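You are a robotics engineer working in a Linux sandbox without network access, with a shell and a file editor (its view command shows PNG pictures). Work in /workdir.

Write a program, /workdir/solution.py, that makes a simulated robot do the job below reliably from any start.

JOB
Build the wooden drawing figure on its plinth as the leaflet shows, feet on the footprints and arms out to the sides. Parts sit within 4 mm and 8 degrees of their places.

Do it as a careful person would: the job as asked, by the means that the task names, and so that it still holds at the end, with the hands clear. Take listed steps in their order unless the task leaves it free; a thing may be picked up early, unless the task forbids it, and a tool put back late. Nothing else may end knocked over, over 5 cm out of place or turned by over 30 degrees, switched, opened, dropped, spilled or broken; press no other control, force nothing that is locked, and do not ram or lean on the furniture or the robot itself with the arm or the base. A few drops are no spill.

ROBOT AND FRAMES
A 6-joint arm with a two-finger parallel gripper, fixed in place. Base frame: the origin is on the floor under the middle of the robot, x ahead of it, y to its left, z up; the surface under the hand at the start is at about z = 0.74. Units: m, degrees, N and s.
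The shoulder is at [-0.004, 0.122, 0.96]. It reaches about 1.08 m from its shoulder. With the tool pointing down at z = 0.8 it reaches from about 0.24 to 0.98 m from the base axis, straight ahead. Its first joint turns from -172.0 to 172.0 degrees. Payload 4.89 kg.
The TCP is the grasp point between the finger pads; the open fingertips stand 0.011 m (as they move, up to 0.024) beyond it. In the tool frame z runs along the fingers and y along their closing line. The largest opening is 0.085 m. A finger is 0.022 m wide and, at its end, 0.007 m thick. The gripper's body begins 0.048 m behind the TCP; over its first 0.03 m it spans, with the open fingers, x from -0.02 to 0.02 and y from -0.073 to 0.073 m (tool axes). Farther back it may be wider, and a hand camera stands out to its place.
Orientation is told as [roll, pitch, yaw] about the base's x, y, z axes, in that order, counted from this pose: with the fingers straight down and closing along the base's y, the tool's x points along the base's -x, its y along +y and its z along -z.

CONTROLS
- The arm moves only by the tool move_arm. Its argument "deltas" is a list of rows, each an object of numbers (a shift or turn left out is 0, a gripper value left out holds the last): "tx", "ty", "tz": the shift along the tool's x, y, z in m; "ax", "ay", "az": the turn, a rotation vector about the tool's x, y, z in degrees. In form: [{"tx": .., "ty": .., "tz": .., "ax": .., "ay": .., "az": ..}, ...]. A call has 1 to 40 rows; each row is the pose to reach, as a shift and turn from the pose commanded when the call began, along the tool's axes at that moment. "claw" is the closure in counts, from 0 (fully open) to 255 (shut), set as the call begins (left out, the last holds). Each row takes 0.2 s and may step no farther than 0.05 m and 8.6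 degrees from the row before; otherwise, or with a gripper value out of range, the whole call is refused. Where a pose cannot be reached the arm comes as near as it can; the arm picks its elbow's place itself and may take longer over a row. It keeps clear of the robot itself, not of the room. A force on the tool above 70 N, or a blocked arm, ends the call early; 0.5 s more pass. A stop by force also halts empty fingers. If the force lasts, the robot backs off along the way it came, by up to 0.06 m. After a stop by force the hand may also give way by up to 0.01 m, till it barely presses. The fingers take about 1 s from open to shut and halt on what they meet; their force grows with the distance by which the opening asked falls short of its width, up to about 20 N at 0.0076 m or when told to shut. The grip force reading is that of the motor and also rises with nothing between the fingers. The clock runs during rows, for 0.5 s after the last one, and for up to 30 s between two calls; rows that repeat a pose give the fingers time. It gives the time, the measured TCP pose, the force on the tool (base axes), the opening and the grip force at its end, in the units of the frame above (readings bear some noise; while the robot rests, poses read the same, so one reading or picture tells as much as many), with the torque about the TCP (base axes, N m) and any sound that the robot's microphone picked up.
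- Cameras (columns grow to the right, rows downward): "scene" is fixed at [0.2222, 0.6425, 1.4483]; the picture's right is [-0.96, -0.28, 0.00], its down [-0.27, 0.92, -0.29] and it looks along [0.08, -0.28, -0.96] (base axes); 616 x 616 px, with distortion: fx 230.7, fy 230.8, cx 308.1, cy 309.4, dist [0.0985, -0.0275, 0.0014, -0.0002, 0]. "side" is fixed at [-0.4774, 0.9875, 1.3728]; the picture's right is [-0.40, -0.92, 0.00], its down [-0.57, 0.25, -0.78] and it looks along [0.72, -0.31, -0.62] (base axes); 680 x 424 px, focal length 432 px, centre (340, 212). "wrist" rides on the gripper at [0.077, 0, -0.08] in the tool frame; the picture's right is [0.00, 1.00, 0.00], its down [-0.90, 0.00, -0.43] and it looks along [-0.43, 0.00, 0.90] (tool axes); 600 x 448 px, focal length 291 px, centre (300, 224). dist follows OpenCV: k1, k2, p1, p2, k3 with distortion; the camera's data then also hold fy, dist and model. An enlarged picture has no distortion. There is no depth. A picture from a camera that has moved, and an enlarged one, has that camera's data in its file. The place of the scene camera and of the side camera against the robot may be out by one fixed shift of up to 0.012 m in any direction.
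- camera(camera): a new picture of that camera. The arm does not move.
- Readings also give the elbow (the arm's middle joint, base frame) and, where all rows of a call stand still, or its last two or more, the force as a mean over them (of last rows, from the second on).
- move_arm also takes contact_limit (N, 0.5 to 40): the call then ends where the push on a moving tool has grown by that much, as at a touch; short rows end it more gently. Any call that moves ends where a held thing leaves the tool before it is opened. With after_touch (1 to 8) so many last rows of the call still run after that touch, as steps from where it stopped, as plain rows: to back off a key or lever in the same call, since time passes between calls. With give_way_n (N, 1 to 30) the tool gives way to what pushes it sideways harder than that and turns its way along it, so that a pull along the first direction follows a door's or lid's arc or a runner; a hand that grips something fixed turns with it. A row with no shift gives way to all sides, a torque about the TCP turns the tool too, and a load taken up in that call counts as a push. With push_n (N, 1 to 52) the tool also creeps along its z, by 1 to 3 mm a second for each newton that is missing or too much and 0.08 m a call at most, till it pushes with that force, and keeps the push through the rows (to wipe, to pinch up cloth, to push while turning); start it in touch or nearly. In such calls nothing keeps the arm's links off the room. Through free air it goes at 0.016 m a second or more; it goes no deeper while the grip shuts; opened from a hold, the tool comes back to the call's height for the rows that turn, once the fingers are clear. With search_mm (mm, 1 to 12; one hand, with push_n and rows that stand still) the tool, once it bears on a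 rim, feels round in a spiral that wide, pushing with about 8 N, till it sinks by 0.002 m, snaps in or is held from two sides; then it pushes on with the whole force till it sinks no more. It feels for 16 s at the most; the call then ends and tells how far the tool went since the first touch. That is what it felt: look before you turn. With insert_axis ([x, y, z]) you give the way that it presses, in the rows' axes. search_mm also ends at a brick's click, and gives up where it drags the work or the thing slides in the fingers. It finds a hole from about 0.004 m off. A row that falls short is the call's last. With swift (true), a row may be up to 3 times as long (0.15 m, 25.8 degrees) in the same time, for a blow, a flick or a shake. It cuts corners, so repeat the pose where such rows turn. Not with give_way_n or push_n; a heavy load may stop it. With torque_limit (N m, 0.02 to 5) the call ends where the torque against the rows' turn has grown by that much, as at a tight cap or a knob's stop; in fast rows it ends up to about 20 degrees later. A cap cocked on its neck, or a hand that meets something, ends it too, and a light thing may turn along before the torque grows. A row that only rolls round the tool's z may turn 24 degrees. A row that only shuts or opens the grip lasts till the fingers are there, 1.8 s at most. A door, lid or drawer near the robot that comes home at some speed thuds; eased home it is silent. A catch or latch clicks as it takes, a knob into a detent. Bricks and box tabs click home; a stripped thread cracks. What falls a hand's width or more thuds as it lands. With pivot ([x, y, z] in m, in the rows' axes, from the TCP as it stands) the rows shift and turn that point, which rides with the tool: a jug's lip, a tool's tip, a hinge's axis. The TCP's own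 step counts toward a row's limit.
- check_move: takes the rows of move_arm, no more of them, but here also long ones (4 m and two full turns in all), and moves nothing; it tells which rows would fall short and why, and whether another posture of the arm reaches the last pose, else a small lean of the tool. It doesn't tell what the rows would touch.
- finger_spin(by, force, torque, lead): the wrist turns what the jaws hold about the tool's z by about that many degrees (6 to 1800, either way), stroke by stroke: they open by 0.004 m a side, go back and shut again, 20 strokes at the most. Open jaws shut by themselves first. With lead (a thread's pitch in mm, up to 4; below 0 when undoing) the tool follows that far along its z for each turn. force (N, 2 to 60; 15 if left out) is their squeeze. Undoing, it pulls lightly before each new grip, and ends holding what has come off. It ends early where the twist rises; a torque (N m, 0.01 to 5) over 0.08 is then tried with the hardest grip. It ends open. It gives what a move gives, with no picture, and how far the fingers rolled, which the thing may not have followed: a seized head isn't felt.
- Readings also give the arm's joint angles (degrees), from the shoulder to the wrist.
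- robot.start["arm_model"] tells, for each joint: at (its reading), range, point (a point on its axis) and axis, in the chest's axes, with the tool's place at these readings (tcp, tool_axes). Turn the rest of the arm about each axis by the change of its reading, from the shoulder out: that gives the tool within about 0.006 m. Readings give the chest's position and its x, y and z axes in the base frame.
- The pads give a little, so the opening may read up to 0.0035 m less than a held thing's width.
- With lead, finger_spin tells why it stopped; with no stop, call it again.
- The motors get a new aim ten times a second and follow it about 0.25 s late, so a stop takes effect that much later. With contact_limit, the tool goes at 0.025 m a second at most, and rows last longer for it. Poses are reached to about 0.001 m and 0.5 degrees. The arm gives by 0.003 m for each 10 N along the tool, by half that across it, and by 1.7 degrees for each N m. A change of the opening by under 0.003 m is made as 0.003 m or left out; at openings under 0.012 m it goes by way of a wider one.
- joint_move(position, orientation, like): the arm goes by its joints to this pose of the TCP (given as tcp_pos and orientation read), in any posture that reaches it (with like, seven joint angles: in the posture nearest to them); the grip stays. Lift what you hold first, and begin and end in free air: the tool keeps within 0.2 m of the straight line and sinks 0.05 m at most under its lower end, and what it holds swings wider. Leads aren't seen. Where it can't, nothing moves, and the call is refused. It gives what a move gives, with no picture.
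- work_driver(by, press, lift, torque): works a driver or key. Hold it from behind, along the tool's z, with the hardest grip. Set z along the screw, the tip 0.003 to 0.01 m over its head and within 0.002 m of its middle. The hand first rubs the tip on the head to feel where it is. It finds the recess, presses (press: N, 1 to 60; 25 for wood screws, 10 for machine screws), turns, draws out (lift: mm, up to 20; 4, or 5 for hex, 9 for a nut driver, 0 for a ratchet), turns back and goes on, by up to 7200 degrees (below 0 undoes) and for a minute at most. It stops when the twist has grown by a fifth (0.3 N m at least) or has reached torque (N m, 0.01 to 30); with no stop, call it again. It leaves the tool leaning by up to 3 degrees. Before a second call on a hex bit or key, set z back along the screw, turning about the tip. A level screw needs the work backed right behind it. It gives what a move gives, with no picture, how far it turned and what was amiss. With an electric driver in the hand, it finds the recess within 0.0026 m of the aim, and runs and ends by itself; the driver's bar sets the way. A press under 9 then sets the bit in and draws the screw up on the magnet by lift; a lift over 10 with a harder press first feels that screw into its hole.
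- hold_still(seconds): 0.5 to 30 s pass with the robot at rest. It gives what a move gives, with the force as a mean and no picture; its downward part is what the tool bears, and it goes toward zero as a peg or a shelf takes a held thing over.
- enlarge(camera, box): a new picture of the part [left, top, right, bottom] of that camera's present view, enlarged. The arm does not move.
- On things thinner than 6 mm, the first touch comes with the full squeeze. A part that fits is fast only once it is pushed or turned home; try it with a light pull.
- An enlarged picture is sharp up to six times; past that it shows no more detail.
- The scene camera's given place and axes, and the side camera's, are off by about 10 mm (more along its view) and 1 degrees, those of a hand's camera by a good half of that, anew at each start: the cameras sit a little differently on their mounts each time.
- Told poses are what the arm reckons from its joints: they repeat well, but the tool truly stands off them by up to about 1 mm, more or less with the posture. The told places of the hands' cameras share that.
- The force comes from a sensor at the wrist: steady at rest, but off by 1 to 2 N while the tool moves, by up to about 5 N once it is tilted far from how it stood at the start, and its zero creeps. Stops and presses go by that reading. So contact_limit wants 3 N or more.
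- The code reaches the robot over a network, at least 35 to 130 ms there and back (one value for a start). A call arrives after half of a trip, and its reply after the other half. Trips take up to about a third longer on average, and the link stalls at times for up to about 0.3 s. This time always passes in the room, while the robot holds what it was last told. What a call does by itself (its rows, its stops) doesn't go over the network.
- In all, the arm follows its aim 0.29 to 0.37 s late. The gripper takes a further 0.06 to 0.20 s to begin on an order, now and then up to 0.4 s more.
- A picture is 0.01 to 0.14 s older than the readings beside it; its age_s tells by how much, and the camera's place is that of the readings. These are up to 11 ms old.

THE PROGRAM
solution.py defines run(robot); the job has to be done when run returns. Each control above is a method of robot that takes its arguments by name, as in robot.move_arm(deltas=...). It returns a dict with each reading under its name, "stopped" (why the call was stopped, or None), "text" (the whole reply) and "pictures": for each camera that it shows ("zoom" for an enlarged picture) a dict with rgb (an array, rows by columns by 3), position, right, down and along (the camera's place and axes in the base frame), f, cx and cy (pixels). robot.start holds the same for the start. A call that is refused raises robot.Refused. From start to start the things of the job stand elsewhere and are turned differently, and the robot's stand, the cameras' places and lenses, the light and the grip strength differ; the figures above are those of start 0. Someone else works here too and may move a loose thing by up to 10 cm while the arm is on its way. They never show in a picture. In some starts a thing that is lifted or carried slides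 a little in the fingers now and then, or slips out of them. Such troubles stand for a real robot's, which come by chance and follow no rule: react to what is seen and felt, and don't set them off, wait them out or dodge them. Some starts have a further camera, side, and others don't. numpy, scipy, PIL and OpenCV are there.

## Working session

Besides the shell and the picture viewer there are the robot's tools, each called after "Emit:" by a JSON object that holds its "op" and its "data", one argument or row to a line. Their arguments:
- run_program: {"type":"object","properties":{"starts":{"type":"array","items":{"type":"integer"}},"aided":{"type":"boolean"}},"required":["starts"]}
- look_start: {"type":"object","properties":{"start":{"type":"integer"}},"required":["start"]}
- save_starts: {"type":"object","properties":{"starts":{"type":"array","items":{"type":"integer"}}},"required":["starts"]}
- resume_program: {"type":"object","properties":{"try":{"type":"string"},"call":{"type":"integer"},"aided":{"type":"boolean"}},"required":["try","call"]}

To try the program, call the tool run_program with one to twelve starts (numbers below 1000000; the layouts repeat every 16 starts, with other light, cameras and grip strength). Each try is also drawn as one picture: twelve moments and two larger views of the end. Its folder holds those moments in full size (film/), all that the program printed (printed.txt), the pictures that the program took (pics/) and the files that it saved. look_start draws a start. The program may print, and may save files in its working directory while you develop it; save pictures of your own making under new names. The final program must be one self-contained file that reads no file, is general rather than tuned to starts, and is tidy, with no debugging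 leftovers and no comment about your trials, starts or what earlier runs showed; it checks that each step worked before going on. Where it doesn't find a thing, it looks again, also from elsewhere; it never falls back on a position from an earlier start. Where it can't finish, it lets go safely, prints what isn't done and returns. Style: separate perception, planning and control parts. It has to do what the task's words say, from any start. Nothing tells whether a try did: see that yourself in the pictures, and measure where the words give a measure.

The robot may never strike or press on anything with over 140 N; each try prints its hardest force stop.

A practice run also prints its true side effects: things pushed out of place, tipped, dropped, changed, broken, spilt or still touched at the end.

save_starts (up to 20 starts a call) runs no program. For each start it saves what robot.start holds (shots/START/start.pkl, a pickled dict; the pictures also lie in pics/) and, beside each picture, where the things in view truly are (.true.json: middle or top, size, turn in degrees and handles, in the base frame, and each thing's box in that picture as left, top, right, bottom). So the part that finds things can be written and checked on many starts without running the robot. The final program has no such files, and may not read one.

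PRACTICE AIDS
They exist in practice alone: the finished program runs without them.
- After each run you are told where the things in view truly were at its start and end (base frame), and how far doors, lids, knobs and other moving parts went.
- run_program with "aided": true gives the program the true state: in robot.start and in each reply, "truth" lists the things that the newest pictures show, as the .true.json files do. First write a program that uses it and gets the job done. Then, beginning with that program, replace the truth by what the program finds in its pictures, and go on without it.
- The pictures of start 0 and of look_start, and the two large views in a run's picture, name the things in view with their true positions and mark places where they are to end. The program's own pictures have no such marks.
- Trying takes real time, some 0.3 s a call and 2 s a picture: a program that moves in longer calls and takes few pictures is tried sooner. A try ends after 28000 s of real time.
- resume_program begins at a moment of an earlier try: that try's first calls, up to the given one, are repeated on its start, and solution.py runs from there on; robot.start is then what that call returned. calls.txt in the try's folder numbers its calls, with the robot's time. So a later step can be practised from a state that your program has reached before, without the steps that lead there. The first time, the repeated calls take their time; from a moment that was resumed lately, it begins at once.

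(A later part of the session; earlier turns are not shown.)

```bash
cd /workdir && cat src/c_vision.py
```

```text
# ======================================================================================
# Perception, part 1: pictures, and shapes fitted to their outlines
# ======================================================================================

MOUNT_SPREAD = (0.007, 0.007, 0.014, 0.012, 0.012, 0.012)


class View:
    """A wrist picture. mount is the camera's true seat against its told one; screens are the hand and its load."""

    def __init__(self, picture, tool, mount, screens=()):
        self.rgb = picture.get("rgb")
        self.tool, self.mount, self.screens = tool, mount, list(screens)
        self.focal = picture["f"]
        self.centre = np.array([picture["cx"], picture["cy"]]) - 0.5
        self.size = np.array(self.rgb.shape[1::-1])
        self.white = (0.0, 0.0, 0.0)

    @property
    def pose(self):
        return self.tool @ CAMERA_ON_TOOL @ self.mount

    def from_tool(self):
        """The same picture with the tool at the origin, past the bare hand."""
        view = copy.copy(self)
        view.tool, view.screens = np.eye(4), [Thing(self.screens[0].shape, np.eye(4))]
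        return view

    def local(self, points):
        pose = self.pose
        return (np.asarray(points) - pose[:3, 3]) @ pose[:3, :3]

    def project(self, points):
        local = self.local(points)
        return local[..., :2] / np.maximum(local[..., 2:], 0.01) * self.focal + self.centre

    def contains(self, pixels, margin=0):
        return np.all((pixels >= margin) & (pixels <= self.size - 1 - margin), axis=-1)

    def pixel_size(self, point):
        return max(self.local(point)[2], 0.02) / self.focal

    def rays(self, pixels):
        flat = (np.asarray(pixels, float) - self.centre) / self.focal
        return np.concatenate([flat, np.ones_like(flat[..., :1])], -1) @ self.pose[:3, :3].T

    def tones(self, blur):
        """Lightness, yellowness and redness as logarithms, so that shade changes only the first."""
        return self.blurred_tones(max(round(2 * blur) / 2, 0.7), self.white)

    @functools.lru_cache(maxsize=30)
    def blurred_tones(self, blur, white):
        smooth = cv2.GaussianBlur(self.rgb.astype(np.float32), (0, 0), blur)
        red, green, blue = np.moveaxis(np.log(smooth + 8) - np.float32(white), 2, 0)
        return np.dstack([(red + green + blue) / 3, green - blue, red - green])

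    @property
    def grain(self):
        """The usual contrast between neighbouring points, as it would be at the lightness of white."""
        return self.raw_grain / np.exp(np.mean(self.white))

    def raw_grain(self):
        tones = cv2.blur(self.blurred_tones(0.7, (0.0, 0.0, 0.0)), (1, 4))[::5]
        return np.median(contrast(tones[:, 2:], tones[:, :-2]) * np.exp(tones[:, 2:, 0]))

    def sample(self, image, pixels):
        return cv2.remap(image, pixels.astype(np.float32), None, cv2.INTER_LINEAR, borderMode=cv2.BORDER_REPLICATE)

    def silhouette(self, things):
        """The pixels that the things cover. The plinth's disc is left out, since parts may lie on it."""
        mask = np.zeros(self.rgb.shape[:2], np.uint8)
        for thing in things:
            for piece in (piece for piece in thing.shape.pieces if piece.look == "wood"):
                corners = np.round(self.project(apply(thing.pose, piece.points)) * 8).astype(np.int32)
                cv2.fillConvexPoly(mask, cv2.convexHull(corners), 1, shift=3)
        return mask


def woodness(tones):
    """From 0 to 1: how much a tone looks like the figure's pale wood, which is more yellow than red."""
    yellow, red = tones[..., 1], tones[..., 2]
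    return np.clip(np.minimum.reduce([(yellow - 0.07) / 0.12, (yellow - red + 0.06) / 0.08, (0.72 - yellow) / 0.1]), 0, 1)


def contrast(inner, outer):
    change = inner - outer
    return np.sqrt(change[..., 0] ** 2 + 6 * change[..., 1] ** 2 + 3 * change[..., 2] ** 2)


def edge_strength(inner, outer, look, grain):
    """From 0 to 1: how much a change of tone looks like the outline of a piece, and not like the picture's grain."""
    if look == "wood":
        noise = 2 * grain * np.exp(-0.5 * (inner + outer)[..., 0])
        size = np.sqrt(np.maximum(contrast(inner, outer) ** 2 - noise ** 2, 0))
    else:
        size = np.maximum((inner - outer)[..., 0] * (1 if look == "light" else -1), 0)
    return size / (size + 0.12)


def plausibility(inner, look):
    return 0.1 + 0.9 * woodness(inner) if look == "wood" else 1.0


def rim(view, corners, spacing):
    """Evenly spaced points on a convex piece's outline, with their outward normals in the picture."""
    pixels = view.project(corners)
    order = cv2.convexHull(pixels.astype(np.float32), returnPoints=False).ravel()
    corners, pixels = corners[order], pixels[order]
    sides = np.roll(pixels, -1, 0) - pixels
    lengths = np.linalg.norm(sides, axis=1) + 1e-9
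    normals = sides[:, ::-1] * (1, -1) / lengths[:, None]
    normals *= np.sign(np.sum(normals * (pixels - pixels.mean(0))))
    ends = np.r_[0, np.cumsum(lengths)]
    along = np.arange(0.5 * spacing, ends[-1], max(spacing, ends[-1] / 1500))
    side = np.searchsorted(ends, along) - 1
    share = ((along - ends[side]) / lengths[side])[:, None]
    return (1 - share) * corners[side] + share * np.roll(corners, -1, 0)[side], normals[side]


def unhidden(view, points, thing, margin, but=None):
    """Which points the thing leaves in sight."""
    free = np.ones(len(points), bool)
    pixels, back = view.project(points), inverse(thing.pose)
    eye, slack = apply(back, view.pose[:3, 3]), max(margin, 0) * view.focal / 0.04
    for piece in thing.shape.pieces:
        corners = view.project(apply(thing.pose, piece.points))
        near = free & np.all((pixels > corners.min(0) - slack) & (pixels < corners.max(0) + slack), 1)
        if piece is not but and near.any():
            free[near] = ~piece.hides(eye, apply(back, points[near]), margin)
    return free


def outline(view, thing, others, spacing):
    """The thing's visible outline: points, picture normals and the looks of their pieces."""
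    found = []
    for piece in thing.shape.pieces:
        points, normals = rim(view, apply(thing.pose, piece.points), spacing)
        keep = view.contains(view.project(points), 5)
        keep[keep] = unhidden(view, points[keep], thing, -0.1 * MM, piece)
        found.append((points[keep], normals[keep], np.full(keep.sum(), piece.look, object)))
    points, normals, looks = (np.concatenate(column) for column in zip(*found))
    keep = np.ones(len(points), bool)
    for other, margin in [(o, 1.2 * MM) for o in view.screens] + [(o, -0.1 * MM) for o in others]:
        if other is not thing and keep.any():
            keep[keep] = unhidden(view, points[keep], other, margin)
    return points[keep], normals[keep], looks[keep]


def find_edges(view, pixels, normals, looks, reach):
    """Edges along each normal within reach (pixels): their offsets and their weights."""
    stride = max(1.0, reach / 10)
    steps = np.arange(-int(reach / stride) - 5, int(reach / stride) + 3) * stride
    lines = pixels[:, None] + normals[:, None] * steps[:, None]
    across = normals[:, None, ::-1] * (-1.5, 1.5) * stride
    tones = sum(view.sample(view.tones(0.6 * stride), lines + k * across) for k in (-1, 0, 1)) / 3
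    strength, likely = np.zeros((2, len(pixels), len(steps) - 4))
    for look in set(looks):
        these = tones[looks == look]
        strength[looks == look] = edge_strength(these[:, 2:-2], these[:, 4:], look, view.grain)
        likely[looks == look] = plausibility(these[:, :-4], look)
    before, here, after = strength[:, :-2], strength[:, 1:-1], strength[:, 2:]
    shift = np.clip(0.5 * (after - before) / (2 * here - before - after + 1e-9), -0.5, 0.5)
    weights = np.where((here > before) & (here >= after), np.maximum(here - 0.15, 0) / 0.85, 0)
    return steps[4:-2] + shift * stride, weights * likely[:, 1:-1]


def motion_rows(points, direction, frame):
    """How a small shift and turn of the frame moves each point along its direction."""
    axes = frame[:3, :3]
    return np.c_[direction @ axes, np.cross(points - frame[:3, 3], direction) @ axes]


def picture_slopes(view, points, normals):
    """The directions in which a point's motion shows along a picture normal, in metres at the point."""
    local = view.local(points)
    return np.c_[normals, -np.sum(normals * local[:, :2], 1) / local[:, 2]] @ view.pose[:3, :3].T


class Body:
    """A thing whose pose is sought. It may shift and turn in its frame by about spread, and rides on its parent."""

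    def __init__(self, thing, spread, frame=None, parent=None):
        self.start, self.parent = thing.pose, parent
        self.thing = Thing(thing.shape, thing.pose)
        self.frame = pose_of(thing.pose[:3, 3]) if frame is None else frame
        self.spread = np.maximum(np.asarray(spread, float), 1e-6)
        self.state = np.zeros(6)
        self.length = 0.0  # of its outline, as far as that is in sight
        self.support = self.presence = 0.0  # the shares of that outline that meet an edge closely, and roughly

    @property
    def seen(self):
        return self.presence > 0.72

    @property
    def carried(self):
        return np.eye(4) if self.parent is None else self.parent.motion

    @property
    def motion(self):
        return self.carried @ self.frame @ pose_of(self.state[:3], turn(self.state[3:])) @ inverse(self.frame)

    @property
    def pose(self):
        return self.motion @ self.start

    @property
    def frame_now(self):
        return self.carried @ self.frame @ pose_of(self.state[:3])


class Fitter:
    """Fits bodies to pictures: a random search for the rough pose, then least squares on the edges."""

    def __init__(self, views, bodies, others=()):
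        self.views, self.bodies = views, bodies
        self.things = [body.thing for body in bodies] + list(others)
        self.random = np.random.default_rng(0)

    def outlines(self, body, spacing):
        for each in self.bodies:
            each.thing.pose = each.pose
        for view in self.views:
            scale = view.pixel_size(body.thing.pose[:3, 3])
            points, normals, looks = outline(view, body.thing, self.things, max(2.0, spacing / scale))
            if len(points):
                yield view, scale, points, normals, looks, max(2.0 * scale, spacing)

    def sweep(self, body, share, grain):
        """Tries many poses round the present one and keeps the one whose outline meets most edges."""
        tries = np.r_[[np.zeros(6)], self.random.normal(size=(500, 6)) * body.spread * share]
        score = -0.5 * np.sum(((body.state + tries) / body.spread) ** 2, 1)
        for view, scale, points, normals, looks, _ in self.outlines(body, 2.5 * MM):
            flows = [motion_rows(points, picture_slopes(view, points, np.tile(axis, (len(points), 1))),
                                 body.frame_now) * (view.focal / view.local(points)[:, 2:]) for axis in np.eye(2)]
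            pixels = view.project(points) + np.stack([tries @ flow.T for flow in flows], -1)
            span = max(1.0, grain / scale)
            inner, outer = (view.sample(view.tones(0.6 * span), pixels + k * span * normals) for k in (-1, 1))
            for look in set(looks):
                these = looks == look
                score += 3 * np.sum(edge_strength(inner[:, these], outer[:, these], look, view.grain)
                                    * plausibility(inner[:, these], look), 1)
        body.state = body.state + tries[score.argmax()]

    def measure(self, reach, with_mount):
        """For all outline points: motion rows, edge offsets (m), edge weights, owner, length and pixel size."""
        found = []
        for index, body in enumerate(self.bodies):
            for view, scale, points, normals, looks, spacing in self.outlines(body, 0.7 * MM):
                offsets, weights = find_edges(view, view.project(points), normals, looks, max(3, reach / scale))
                best = np.argsort(-weights, 1)[:, :4]
                slopes = picture_slopes(view, points, normals)
                rows = np.zeros((len(points), len(self.bodies) + 1, 6))
                link = body
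                while link is not None:
                    rows[:, self.bodies.index(link)] = motion_rows(points, slopes, link.frame_now)
                    link = link.parent
                rows[:, -1] = -motion_rows(points, slopes, view.pose) * with_mount
                sizes = view.local(points)[:, 2] / view.focal
                found.append((rows.reshape(len(points), -1), np.take_along_axis(offsets, best, 1) * sizes[:, None],
                              np.take_along_axis(weights, best, 1), np.full(len(points), index),
                              np.full(len(points), spacing), sizes))
        return [np.concatenate(column) for column in zip(*found)]

    def refine(self, reach, mount_state=None):
        """One round of least squares, in which each outline point draws toward the edges near it."""
        found = self.measure(reach, mount_state is not None)
        if not found:
            return np.zeros(6)
        rows, offsets, weights, owner, lengths, sizes = found
        state = np.concatenate([body.state for body in self.bodies] + [np.zeros(6) if mount_state is None
                                                                        else mount_state])
        prior = 1 / np.concatenate([body.spread for body in self.bodies] + [MOUNT_SPREAD]) ** 2
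        finest = np.maximum(0.15 * MM, 0.6 * sizes)
        step = np.zeros(len(state))
        for width in np.geomspace(0.5 * reach, 0.2 * reach, 8):
            width = np.maximum(width, finest)
            pull = weights * np.exp(-0.5 * ((offsets - (rows @ step)[:, None]) / width[:, None]) ** 2)
            total = pull.sum(1)
            aim = np.sum(pull * offsets, 1) / (total + 1e-9)
            trust = total / (total + 0.15) * lengths / (6 * MM) / np.maximum(0.5 * width, 1.5 * finest) ** 2
            normal = rows.T @ (trust[:, None] * rows) + np.diag(prior)
            step = np.linalg.solve(normal, rows.T @ (trust * aim) - prior * state)
        misses = np.abs(offsets - (rows @ step)[:, None]) / np.maximum(0.3 * MM, sizes)[:, None]
        closely, roughly = (np.clip(np.max(weights * (misses < most), 1) / 0.25, 0, 1) * lengths for most in (1, 2.5))
        for index, body in enumerate(self.bodies):
            body.state = body.state + step[6 * index:6 * index + 6]
            body.length = lengths[owner == index].sum()
            body.support, body.presence = (met[owner == index].sum() / (body.length + 1e-6) for met in (closely, roughly))
        return step[-6:]

    def run(self):
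        for body in self.bodies:
            lever = np.linalg.norm(apply(body.start, body.thing.shape.points) - body.frame[:3, 3], axis=1).max()
            size = max(body.spread[:3].max(), 0.6 * lever * body.spread[3:].max())
            share = 1.0
            while share * size > 0.9 * MM:
                self.sweep(body, share, np.clip(0.4 * share * size, 0.6 * MM, 2.5 * MM))
                share *= 0.5
        for reach in (2.0, 1.2, 0.8):
            self.refine(reach * MM)
        return self.bodies


def fit(views, thing, spread, frame=None, others=()):
    return Fitter(views, [Body(thing, spread, frame)], [other for other in others if other is not thing]).run()[0]


def calibrate(views, plinth):
    """Finds the wrist camera's true seat and the plinth's pose from several views of the plinth."""
    body = Body(plinth, [0.02, 0.02, 0.01, 0, 0, 0.3])
    fitter, state = Fitter(views, [body]), np.zeros(6)
    for reach in (14, 12, 9, 6, 4, 2, 1.2, 0.8):
        for view in views:
            view.mount = pose_of(state[:3], turn(state[3:]))
        state = state + fitter.refine(reach * MM, state)
    return pose_of(state[:3], turn(state[3:])), body
```

```bash
cd /workdir && cat src/d_survey.py
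```

```text
# ======================================================================================
# Perception, part 2: what is on the table
# ======================================================================================

BOARD_HEIGHT = 0.012
LEAFLET_SIZE = (0.43, 0.34)


def level_grid(centre, half, cell, height):
    """Points of a level square: rows run along y, columns along x."""
    steps = np.arange(-round(half / cell), round(half / cell) + 1) * cell
    x, y = np.meshgrid(centre[0] + steps, centre[1] + steps)
    return np.dstack([x, y, np.full_like(x, height)])


def in_sight(view, points, behind=()):
    """Which points of a grid the picture shows, past the hand and the given things."""
    hidden = cv2.dilate(view.silhouette(view.screens), np.ones((15, 15), np.uint8))
    hidden |= cv2.dilate(view.silhouette(behind), np.ones((7, 7), np.uint8))
    pixels = view.project(points)
    return view.contains(pixels, 2) & (view.local(points)[..., 2] > 0.03) & (view.sample(hidden, pixels) == 0)


def plinth_places(view, table):
    """Where the picture shows a dark disc with a light middle, the likeliest first."""
    cell = 4 * MM
    grid = level_grid(view.pose[:3, 3], 0.9, cell, table + 0.015)
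    light, seen = view.sample(view.tones(1)[..., 0], view.project(grid)), in_sight(view, grid)
    middle, score = cv2.GaussianBlur(light, (0, 0), 0.012 / cell), 0.0
    for angle in np.arange(0, 360, 15) * DEG:
        top, beside = (tuple(np.round(heading(angle)[:2] * radius / cell).astype(int)) for radius in (0.047, 0.076))
        on_top, both_seen = np.roll(light, top, (0, 1)), np.roll(seen, top, (0, 1)) & np.roll(seen, beside, (0, 1))
        score += both_seen * np.clip(np.minimum(np.roll(light, beside, (0, 1)), middle) - on_top, -0.3, 0.3) / 7.2
    score = cv2.GaussianBlur(score, (0, 0), 1.5)
    peaks = (score == ndimage.maximum_filter(score, 15)) & (score > 0.5)
    return [(*grid[peaks][k][:2], table) for k in np.argsort(-score[peaks])[:3]]


def fit_plinth(views, place, count=8):
    """The plinth near a place, whichever way it is turned."""
    bodies = [fit(views, Thing(PLINTH, pose_of(place, turn(Z * yaw))), [0.005, 0.005, 0.008, 0, 0, 0.15])
              for yaw in np.arange(2 * count) * np.pi / count]
    return max(bodies, key=lambda body: body.support)


def table_white(views, plinth):
    """The logarithm of the table's colour where it is lit, from the ground round the plinth."""
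    grid = level_grid(plinth[:3, 3], 0.16, 8 * MM, plinth[2, 3])
    colours = np.concatenate([view.sample(view.rgb, view.project(grid))[in_sight(view, grid)] for view in views])
    tones = np.log(colours + 8.0)
    return tuple(np.median(tones[tones[:, 2] > np.median(tones[:, 2])], 0))


def wood_map(view, known):
    """How wooden each pixel is and whether it counts; wide wooden areas are furniture, and known things are left out."""
    wood = woodness(view.tones(0.7)).astype(np.float32)
    wide = cv2.morphologyEx((wood > 0.4).astype(np.uint8), cv2.MORPH_OPEN, np.ones((45, 45), np.uint8))
    wood[cv2.dilate(wide, np.ones((25, 25), np.uint8)) > 0] = 0
    hidden = cv2.dilate(view.silhouette(view.screens), np.ones((15, 15), np.uint8))
    hidden |= cv2.dilate(view.silhouette(known), np.ones((5, 5), np.uint8))
    return np.dstack([wood, np.ones_like(wood)]) * (1 - hidden[..., None].astype(np.float32))


def look_up(view, image, points):
    """The image's values where the points show, and zeros where they don't."""
    pixels = np.where(view.local(points)[..., 2:] > 0.03, view.project(points), -9.0)
    return cv2.remap(image, pixels.astype(np.float32), None, cv2.INTER_LINEAR, borderMode=cv2.BORDER_CONSTANT)


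class Finder:
    """Finds loose parts in pictures taken from several sides, as rough guesses for each."""
    CELL = 2 * MM
    FLOORS = (0, BOARD_HEIGHT, PLINTH.pegs[0, 2])
    LEVELS = (0.007, 0.014, 0.021, 0.028)

    def __init__(self, views, table, known, shapes):
        self.views, self.table, self.shapes = views, table, shapes
        self.maps = [wood_map(view, known) for view in views]

    def bulk(self, centre, half):
        """A level grid, and for each of its points how well the pictures agree that wood stands there."""
        grid, bulk = level_grid(centre, half, 4 * MM, self.table), 0.0
        for level in self.LEVELS:
            seen = sum(look_up(view, image, grid + Z * level) for view, image in zip(self.views, self.maps))
            wood, count = np.moveaxis(seen, -1, 0)
            bulk += np.clip((wood - 1.1) / np.maximum(count - 0.9, 0.5) * 2 - 1, 0, 1) * (count > 1.5)
        return grid, bulk

    def guesses(self):
        for shape in self.shapes:
            for index, rest in enumerate(shape.rests):
                turns = 18 if index else 18 // shape.symmetry if shape.symmetry else 1
                for k in range(turns):
                    yield shape, pose_of(rotation=turn(Z * k * 20 * DEG)) @ rest

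    def matches(self, seed):
        """For each way that a part may stand near the seed, the wooden area that it explains, the largest first."""
        level, size, play, shift = 0.015, 61, 18, 10
        grid = level_grid(seed, (size + play) * self.CELL, self.CELL, self.table + level)
        shifts = level_grid((0, 0), shift * self.CELL, self.CELL, 0)
        sights, found = [], []
        for view, image in zip(self.views, self.maps):
            wood, count = np.moveaxis(look_up(view, image, grid), -1, 0)
            eye = view.pose[:3, 3] - grid[size + play, size + play]
            if count[size:-size, size:-size].mean() > 0.3 and np.hypot(*eye[:2]) < 1.5 * eye[2]:
                sights.append((eye, wood - 0.45 * count))
        for shape, pose in self.guesses() if len(sights) > 1 else ():
            scores = np.zeros((len(self.FLOORS), *shifts.shape[:2]))
            pieces = [apply(pose, piece.points) - Z * level for piece in shape.pieces]
            for eye, evidence in sights:
                flat = [(eye + (points - eye) * eye[2] / (eye[2] - points[:, 2:]))[:, :2] for points in pieces]
                area = covered(evidence, [points / self.CELL for points in flat], play)
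                for floor, score in zip(self.FLOORS, scores):
                    parallax = np.clip(eye[:2] / eye[2] * floor / self.CELL, shift - play, play - shift)
                    x, y = np.round(play - shift - parallax).astype(int)
                    score += area[y:y + len(score), x:x + len(score)]
            floor, y, x = np.unravel_index(scores.argmax(), scores.shape)
            found.append((scores.max() / len(sights) * self.CELL ** 2,
                          Thing(shape, shifted(pose, seed + shifts[y, x] + Z * self.FLOORS[floor]))))
        return sorted(found, key=lambda match: -match[0])

    def run(self, centre, half):
        """For each wooden thing in the square, a short list of what it may be."""
        grid, bulk = self.bulk(centre, half)
        bulk = cv2.GaussianBlur(bulk, (0, 0), 2.5)
        peaks = (bulk == ndimage.maximum_filter(bulk, 7)) & (bulk > 0.15)
        for seed in grid[peaks][np.argsort(-bulk[peaks])][:40]:
            matches = self.matches(seed) if self.bulk(seed, 0.016)[1].sum() > 5 else []
            if matches and matches[0][0] > 90 * MM ** 2:
                yield distinct([thing for area, thing in matches if area > 0.6 * matches[0][0]])
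                for view, image in zip(self.views, self.maps):
                    image[cv2.dilate(view.silhouette([matches[0][1]]), np.ones((5, 5), np.uint8)) > 0] = 0


def distinct(things):
    """The first few of each shape that differ in pose, upright ones always among them."""
    kept = []
    for thing in things:
        rivals = [other for other in kept if other.shape is thing.shape and other.upright == thing.upright]
        if len(rivals) < (2 if thing.upright else 4) and all(thing.turn_from(other.pose) > 35 * DEG for other in rivals):
            kept.append(thing)
    return kept


def covered(evidence, outlines, play):
    """The sum of the evidence under convex outlines, drawn round its middle, for each shift up to the play."""
    middle = len(evidence) // 2
    corners = np.clip(np.concatenate(outlines), play - middle + 1, middle - play - 1)
    low, high = np.floor(corners.min(0)).astype(int), np.ceil(corners.max(0)).astype(int) + 1
    mask = np.zeros((high - low)[::-1] * 3, np.uint8)
    for points in outlines:
        cv2.fillConvexPoly(mask, cv2.convexHull(np.round(((points - low) * 3 + 1) * 8).astype(np.int32)), 255, shift=3)
    mask = cv2.resize(mask, None, fx=1 / 3, fy=1 / 3, interpolation=cv2.INTER_AREA).astype(np.float32) / 255
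    (left, top), (right, bottom) = middle + low - play, middle + high + play
    return cv2.matchTemplate(np.ascontiguousarray(evidence[top:bottom, left:right]), mask, cv2.TM_CCORR)


def stereo_points(views):
    """Points in the room at which features of two pictures meet."""
    sift, features, points = cv2.SIFT_create(contrastThreshold=0.02), [], [np.zeros((0, 3))]
    for view in views:
        free = 1 - cv2.dilate(view.silhouette(view.screens), np.ones((15, 15), np.uint8))
        keys, looks = sift.detectAndCompute(cv2.cvtColor(view.rgb, cv2.COLOR_RGB2GRAY), free)
        if len(keys) > 1:
            rays = view.rays([key.pt for key in keys])
            features.append((view.pose[:3, 3], rays / np.linalg.norm(rays, axis=1)[:, None], looks))
    for (eye, rays, looks), (other_eye, other_rays, other_looks) in itertools.combinations(features, 2):
        pairs = [(best.queryIdx, best.trainIdx) for best, second in cv2.BFMatcher().knnMatch(looks, other_looks, 2)
                 if best.distance < 0.8 * second.distance]
        a, b = (some[np.array(pairs, int).reshape(-1, 2)[:, k]] for k, some in enumerate((rays, other_rays)))
        normals, base = np.cross(a, b), other_eye - eye
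        sines = np.linalg.norm(normals, axis=1) + 1e-9
        reach = np.sum(np.cross(base, b) * normals, 1) / sines ** 2
        good = (sines > 0.12) & (np.abs(normals @ base) / sines < 3 * MM) & (reach > 0.1) & (reach < 1.0)
        points.append((eye + a * reach[:, None])[good])
    return np.concatenate(points)


def find_leaflet(points, table):
    """The standing leaflet, from the steep plane that most raised points lie on, or None."""
    points, random, best = points[points[:, 2] > table + 0.025], np.random.default_rng(0), []
    for corners in random.choice(points, (400, 3)) if len(points) > 30 else ():
        normal = unit(np.cross(corners[1] - corners[0], corners[2] - corners[0]))
        on_it = points[np.abs((points - corners[0]) @ normal) < 5 * MM]
        if len(on_it) > len(best) and 0.05 < abs(normal[2]) < 0.85:
            best = on_it
    if len(best) < 30:
        return None
    best = best[cKDTree(best).query(best, 4)[0][:, -1] < 0.04]
    middle = best.mean(0)
    normal = np.linalg.svd(best - middle, full_matrices=False)[2][2]
    normal *= np.sign(normal[2])
    across = unit(np.cross(Z, normal))
    up = np.cross(normal, across)
    left, right = np.percentile((best - middle) @ across, (0.5, 99.5))
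    width, height = LEAFLET_SIZE
    sheet = [(x, y, z) for x in (min(right - width, left - 0.02), max(left + width, right + 0.02))
             for y in (0, height) for z in (0, 3 * MM)]
    return Thing(Shape("leaflet", [np.array(sheet) / MM]),
                 pose_of(middle - up * (middle[2] - table) / up[2], np.c_[across, up, normal]))


def survey_ground(views, table, parts, things):
    """Points on the low things among the parts, such as the peg board; bare places; and the top's corners."""
    cell, places = 5 * MM, np.array([part.middle[:2] for part in parts])
    grid = level_grid(places.mean(0), 0.6, cell, table + 0.6 * BOARD_HEIGHT)
    coloured, lit, count = np.zeros((3, *grid.shape[:2]), np.float32)
    for view in views:
        light, yellow, red = np.moveaxis(view.sample(view.tones(0.7), view.project(grid)), -1, 0)
        seen = in_sight(view, grid, things)
        coloured += seen & ((red > 0.09) | (yellow > 0.2))
        lit += seen & (np.abs(red) < 0.06) & (np.abs(yellow) < 0.1) & (light > -0.3)
        count += seen
    raised = ndimage.binary_opening(ndimage.gaussian_filter(coloured - 0.45 * count, 0.8) > 0.01, iterations=2)
    outside = -inset(grid[..., :2], np.r_[places, places + 0.01, places - (0.01, 0)])
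    clean = ndimage.binary_closing((lit > np.maximum(0.4 * count, 1)) | (outside < 0), iterations=3) & ~raised
    room = ndimage.distance_transform_edt(clean) * cell
    bare = ((room > 0.05) & (outside < 0.16))[::4, ::4]
    patches = ndimage.label(room > 0.02)[0]
    top = np.r_[grid[np.isin(patches, patches[(outside < 0) & (patches > 0)])][:, :2], places]
    return (grid[raised & (outside < 0.1)] * (1, 1, 0) + Z * (table + BOARD_HEIGHT),
            grid[::4, ::4][bare] * (1, 1, 0) + Z * table, top[ConvexHull(top).vertices])


def fit_loose(views, thing, others, doubt=1.0):
    """Fits a part that stands or lies by itself."""
    length = np.linalg.svd((thing.points - thing.middle)[:, :2], full_matrices=False)[2][0]
    frame = pose_of(thing.middle, turn(Z * np.arctan2(length[1], length[0])))
    shaped = thing.shape.symmetry > 0
    turns = (0.005, 0.005, 0.15 * shaped) if thing.upright else (0.25 * shaped, 0.12, 0.15)
    return fit(views, thing, np.r_[3 * MM, 3 * MM, 1.5 * MM, turns] * doubt, frame, others)


def overlap(views, thing, others):
    """From 0 to 1: how well the thing's silhouettes cover the wood that is seen there, and nothing else."""
    both, either = 0.0, 1e-9
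    for view in views:
        wood, counts = woodness(view.tones(0.7)), 1 - view.silhouette([*others, *view.screens])
        inside = view.silhouette([thing])
        near = cv2.distanceTransform(1 - inside, cv2.DIST_L2, 3) * view.pixel_size(thing.middle) < 5 * MM
        both += np.sum(counts * wood * inside)
        either += np.sum(counts * near * np.maximum(wood, inside))
    return both / either


def showing(view, thing, others):
    """The share of the thing's surface that lies in the picture and that nothing else covers."""
    points = apply(thing.pose, thing.shape.skin(8 * MM))
    front = [other for other in others if other is not thing and (
        other.shape.name == "leaflet" or view.local(other.middle)[2] < view.local(thing.middle)[2])]
    return in_sight(view, points[None], front).mean()


def telling_views(views, thing, others):
    """Three views that show a thing well, from sides as different as may be."""
    sights = [(showing(view, thing, others), unit(thing.middle - view.pose[:3, 3]), view) for view in views]
    sights, chosen, ways = [sight for sight in sights if sight[0] > 0.4], [], [-Z]
    while sights and len(chosen) < 3:
        best = max(sights, key=lambda sight: sight[0] ** 2 * min(0.7, *(angle_between(sight[1], way) for way in ways)))
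        sights = [sight for sight in sights if sight is not best]
        chosen.append(best[2])
        ways.append(best[1])
    return chosen


def still_there(views, thing, others):
    """Whether wide views agree with a loose part's pose, or don't show its place."""
    views = [view for view in views if showing(view, thing, others) > 0.7]
    return len(views) < 2 or overlap(views, thing, others) > 0.5


def identify(views, guesses, others):
    """For each shape among the guesses, its merit from 0 to 1 and the thing that fits the pictures best."""
    best = {}
    for guess in guesses:
        body = fit_loose(views, guess, others)
        thing = Thing(guess.shape, body.pose)
        merit = body.support * overlap(views, thing, others)
        best[guess.shape] = max(best.get(guess.shape, (-1, None)), (merit, thing), key=lambda pair: pair[0])
    return best


def share_out(sightings, shapes):
    """Gives each of the shapes to at most one of the things sighted, so that they fit best as a whole."""
    merits = np.array([[sighting.get(shape, (0,))[0] for shape in shapes] for sighting in sightings])
    pairs = zip(*linear_sum_assignment(-merits)) if sightings else ()
    return [sightings[row][shapes[column]][1] for row, column in pairs
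            if merits[row, column] > max(0.3, 0.8 * max(merit for merit, _ in sightings[row].values()))]


def stray_wood(view, things, point):
    """Whether the picture shows wood near a point of the table that none of the things accounts for."""
    size = view.pixel_size(point)
    known = cv2.distanceTransform(1 - view.silhouette([*things, *view.screens]), cv2.DIST_L2, 3) * size < 6 * MM
    stray = ndimage.binary_opening((woodness(view.tones(1)) > 0.7) & ~known, iterations=int(4.5 * MM / size) + 1)
    rays = view.rays(np.argwhere(stray)[:, ::-1])
    hits = view.pose[:3, 3] + rays * ((point[2] - view.pose[2, 3]) / np.minimum(rays[:, 2:], -0.01))
    return np.sum(np.linalg.norm(hits - point, axis=1) < 0.09) * size ** 2 > 200 * MM ** 2


def fit_held(view, load):
    """The held part's pose in the tool frame, and whether it hangs as it was taken but for its height.

    One picture tells little about distance, so only slides along the fingers and turns between them are weighed.
    """
    views, pads, spin = [view.from_tool()], pose_of(Z * 0.015), 0.05 * (load.shape.symmetry > 0)
    taken = fit(views, load, [0.3 * MM, 0.7 * MM, 0.4 * MM, 0.025, 0.007, spin], pads)
    slides = [pose_of(Z * shift * MM, turn(Y * angle * DEG)) for shift in (-3, 0, 3, 6, 10) for angle in range(-15, 16, 5)]
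    rolls = [pose_of(rotation=turn(X * angle * DEG)) for angle in (-14, -7, 7, 14)]
    rivals = [fit(views, Thing(load.shape, pads @ motion @ inverse(pads) @ load.pose),
                  [0.3 * MM, 0.7 * MM, 1.5 * MM, 0.03, 0.04, spin], pads) for motion in slides + rolls]
    gains = [(rival.support - taken.support) * taken.length - np.dot(gap(rival.pose, taken.pose), (0.2, 0.012))
             for rival in rivals]
    slid = rivals[np.argmax(gains)]
    shift, tilt = view.tool[:3, :3] @ (slid.pose - taken.pose)[:3, 3], angle_between(slid.pose[:3, 2], taken.pose[:3, 2])
    if max(gains) < 6 * MM or (np.linalg.norm(shift) < 1.5 * MM and tilt < 2.5 * DEG):
        return taken, taken.support > 0.5
    return slid, slid.support > 0.75 and np.linalg.norm(shift[:2]) < 1.2 * MM and abs(shift[2]) < 8 * MM and tilt < 2.5 * DEG


def fit_figure(views, steps, others):
    """Fits parts of the figure, each riding on the one that bears it, and moves their things to the poses found."""
    bodies = {}
    for step in steps:
        parent, spin = bodies.get(step.parents[0]) if step.pegs else None, 0.05 * (step.shape.symmetry > 0)
        if step.pegs:
            error = step.socket - step.thing.pose[:3, 3]
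            step.thing.pose = shifted(step.thing.pose, error if parent else error * Z)
        shift = (0.5, 0.5, 0.4) if parent else (1.5, 1.5, 0.8)
        bodies[step] = Body(step.thing, np.r_[np.array(shift) * MM, step.play, step.play, spin], parent=parent)
    Fitter(views, list(bodies.values()), [thing for thing in others if all(thing is not s.thing for s in steps)]).run()
    for step, body in bodies.items():
        if body.length < 0.02 or not body.seen:
            body.state = np.zeros(6)
        step.thing.pose = body.pose
    return bodies
```

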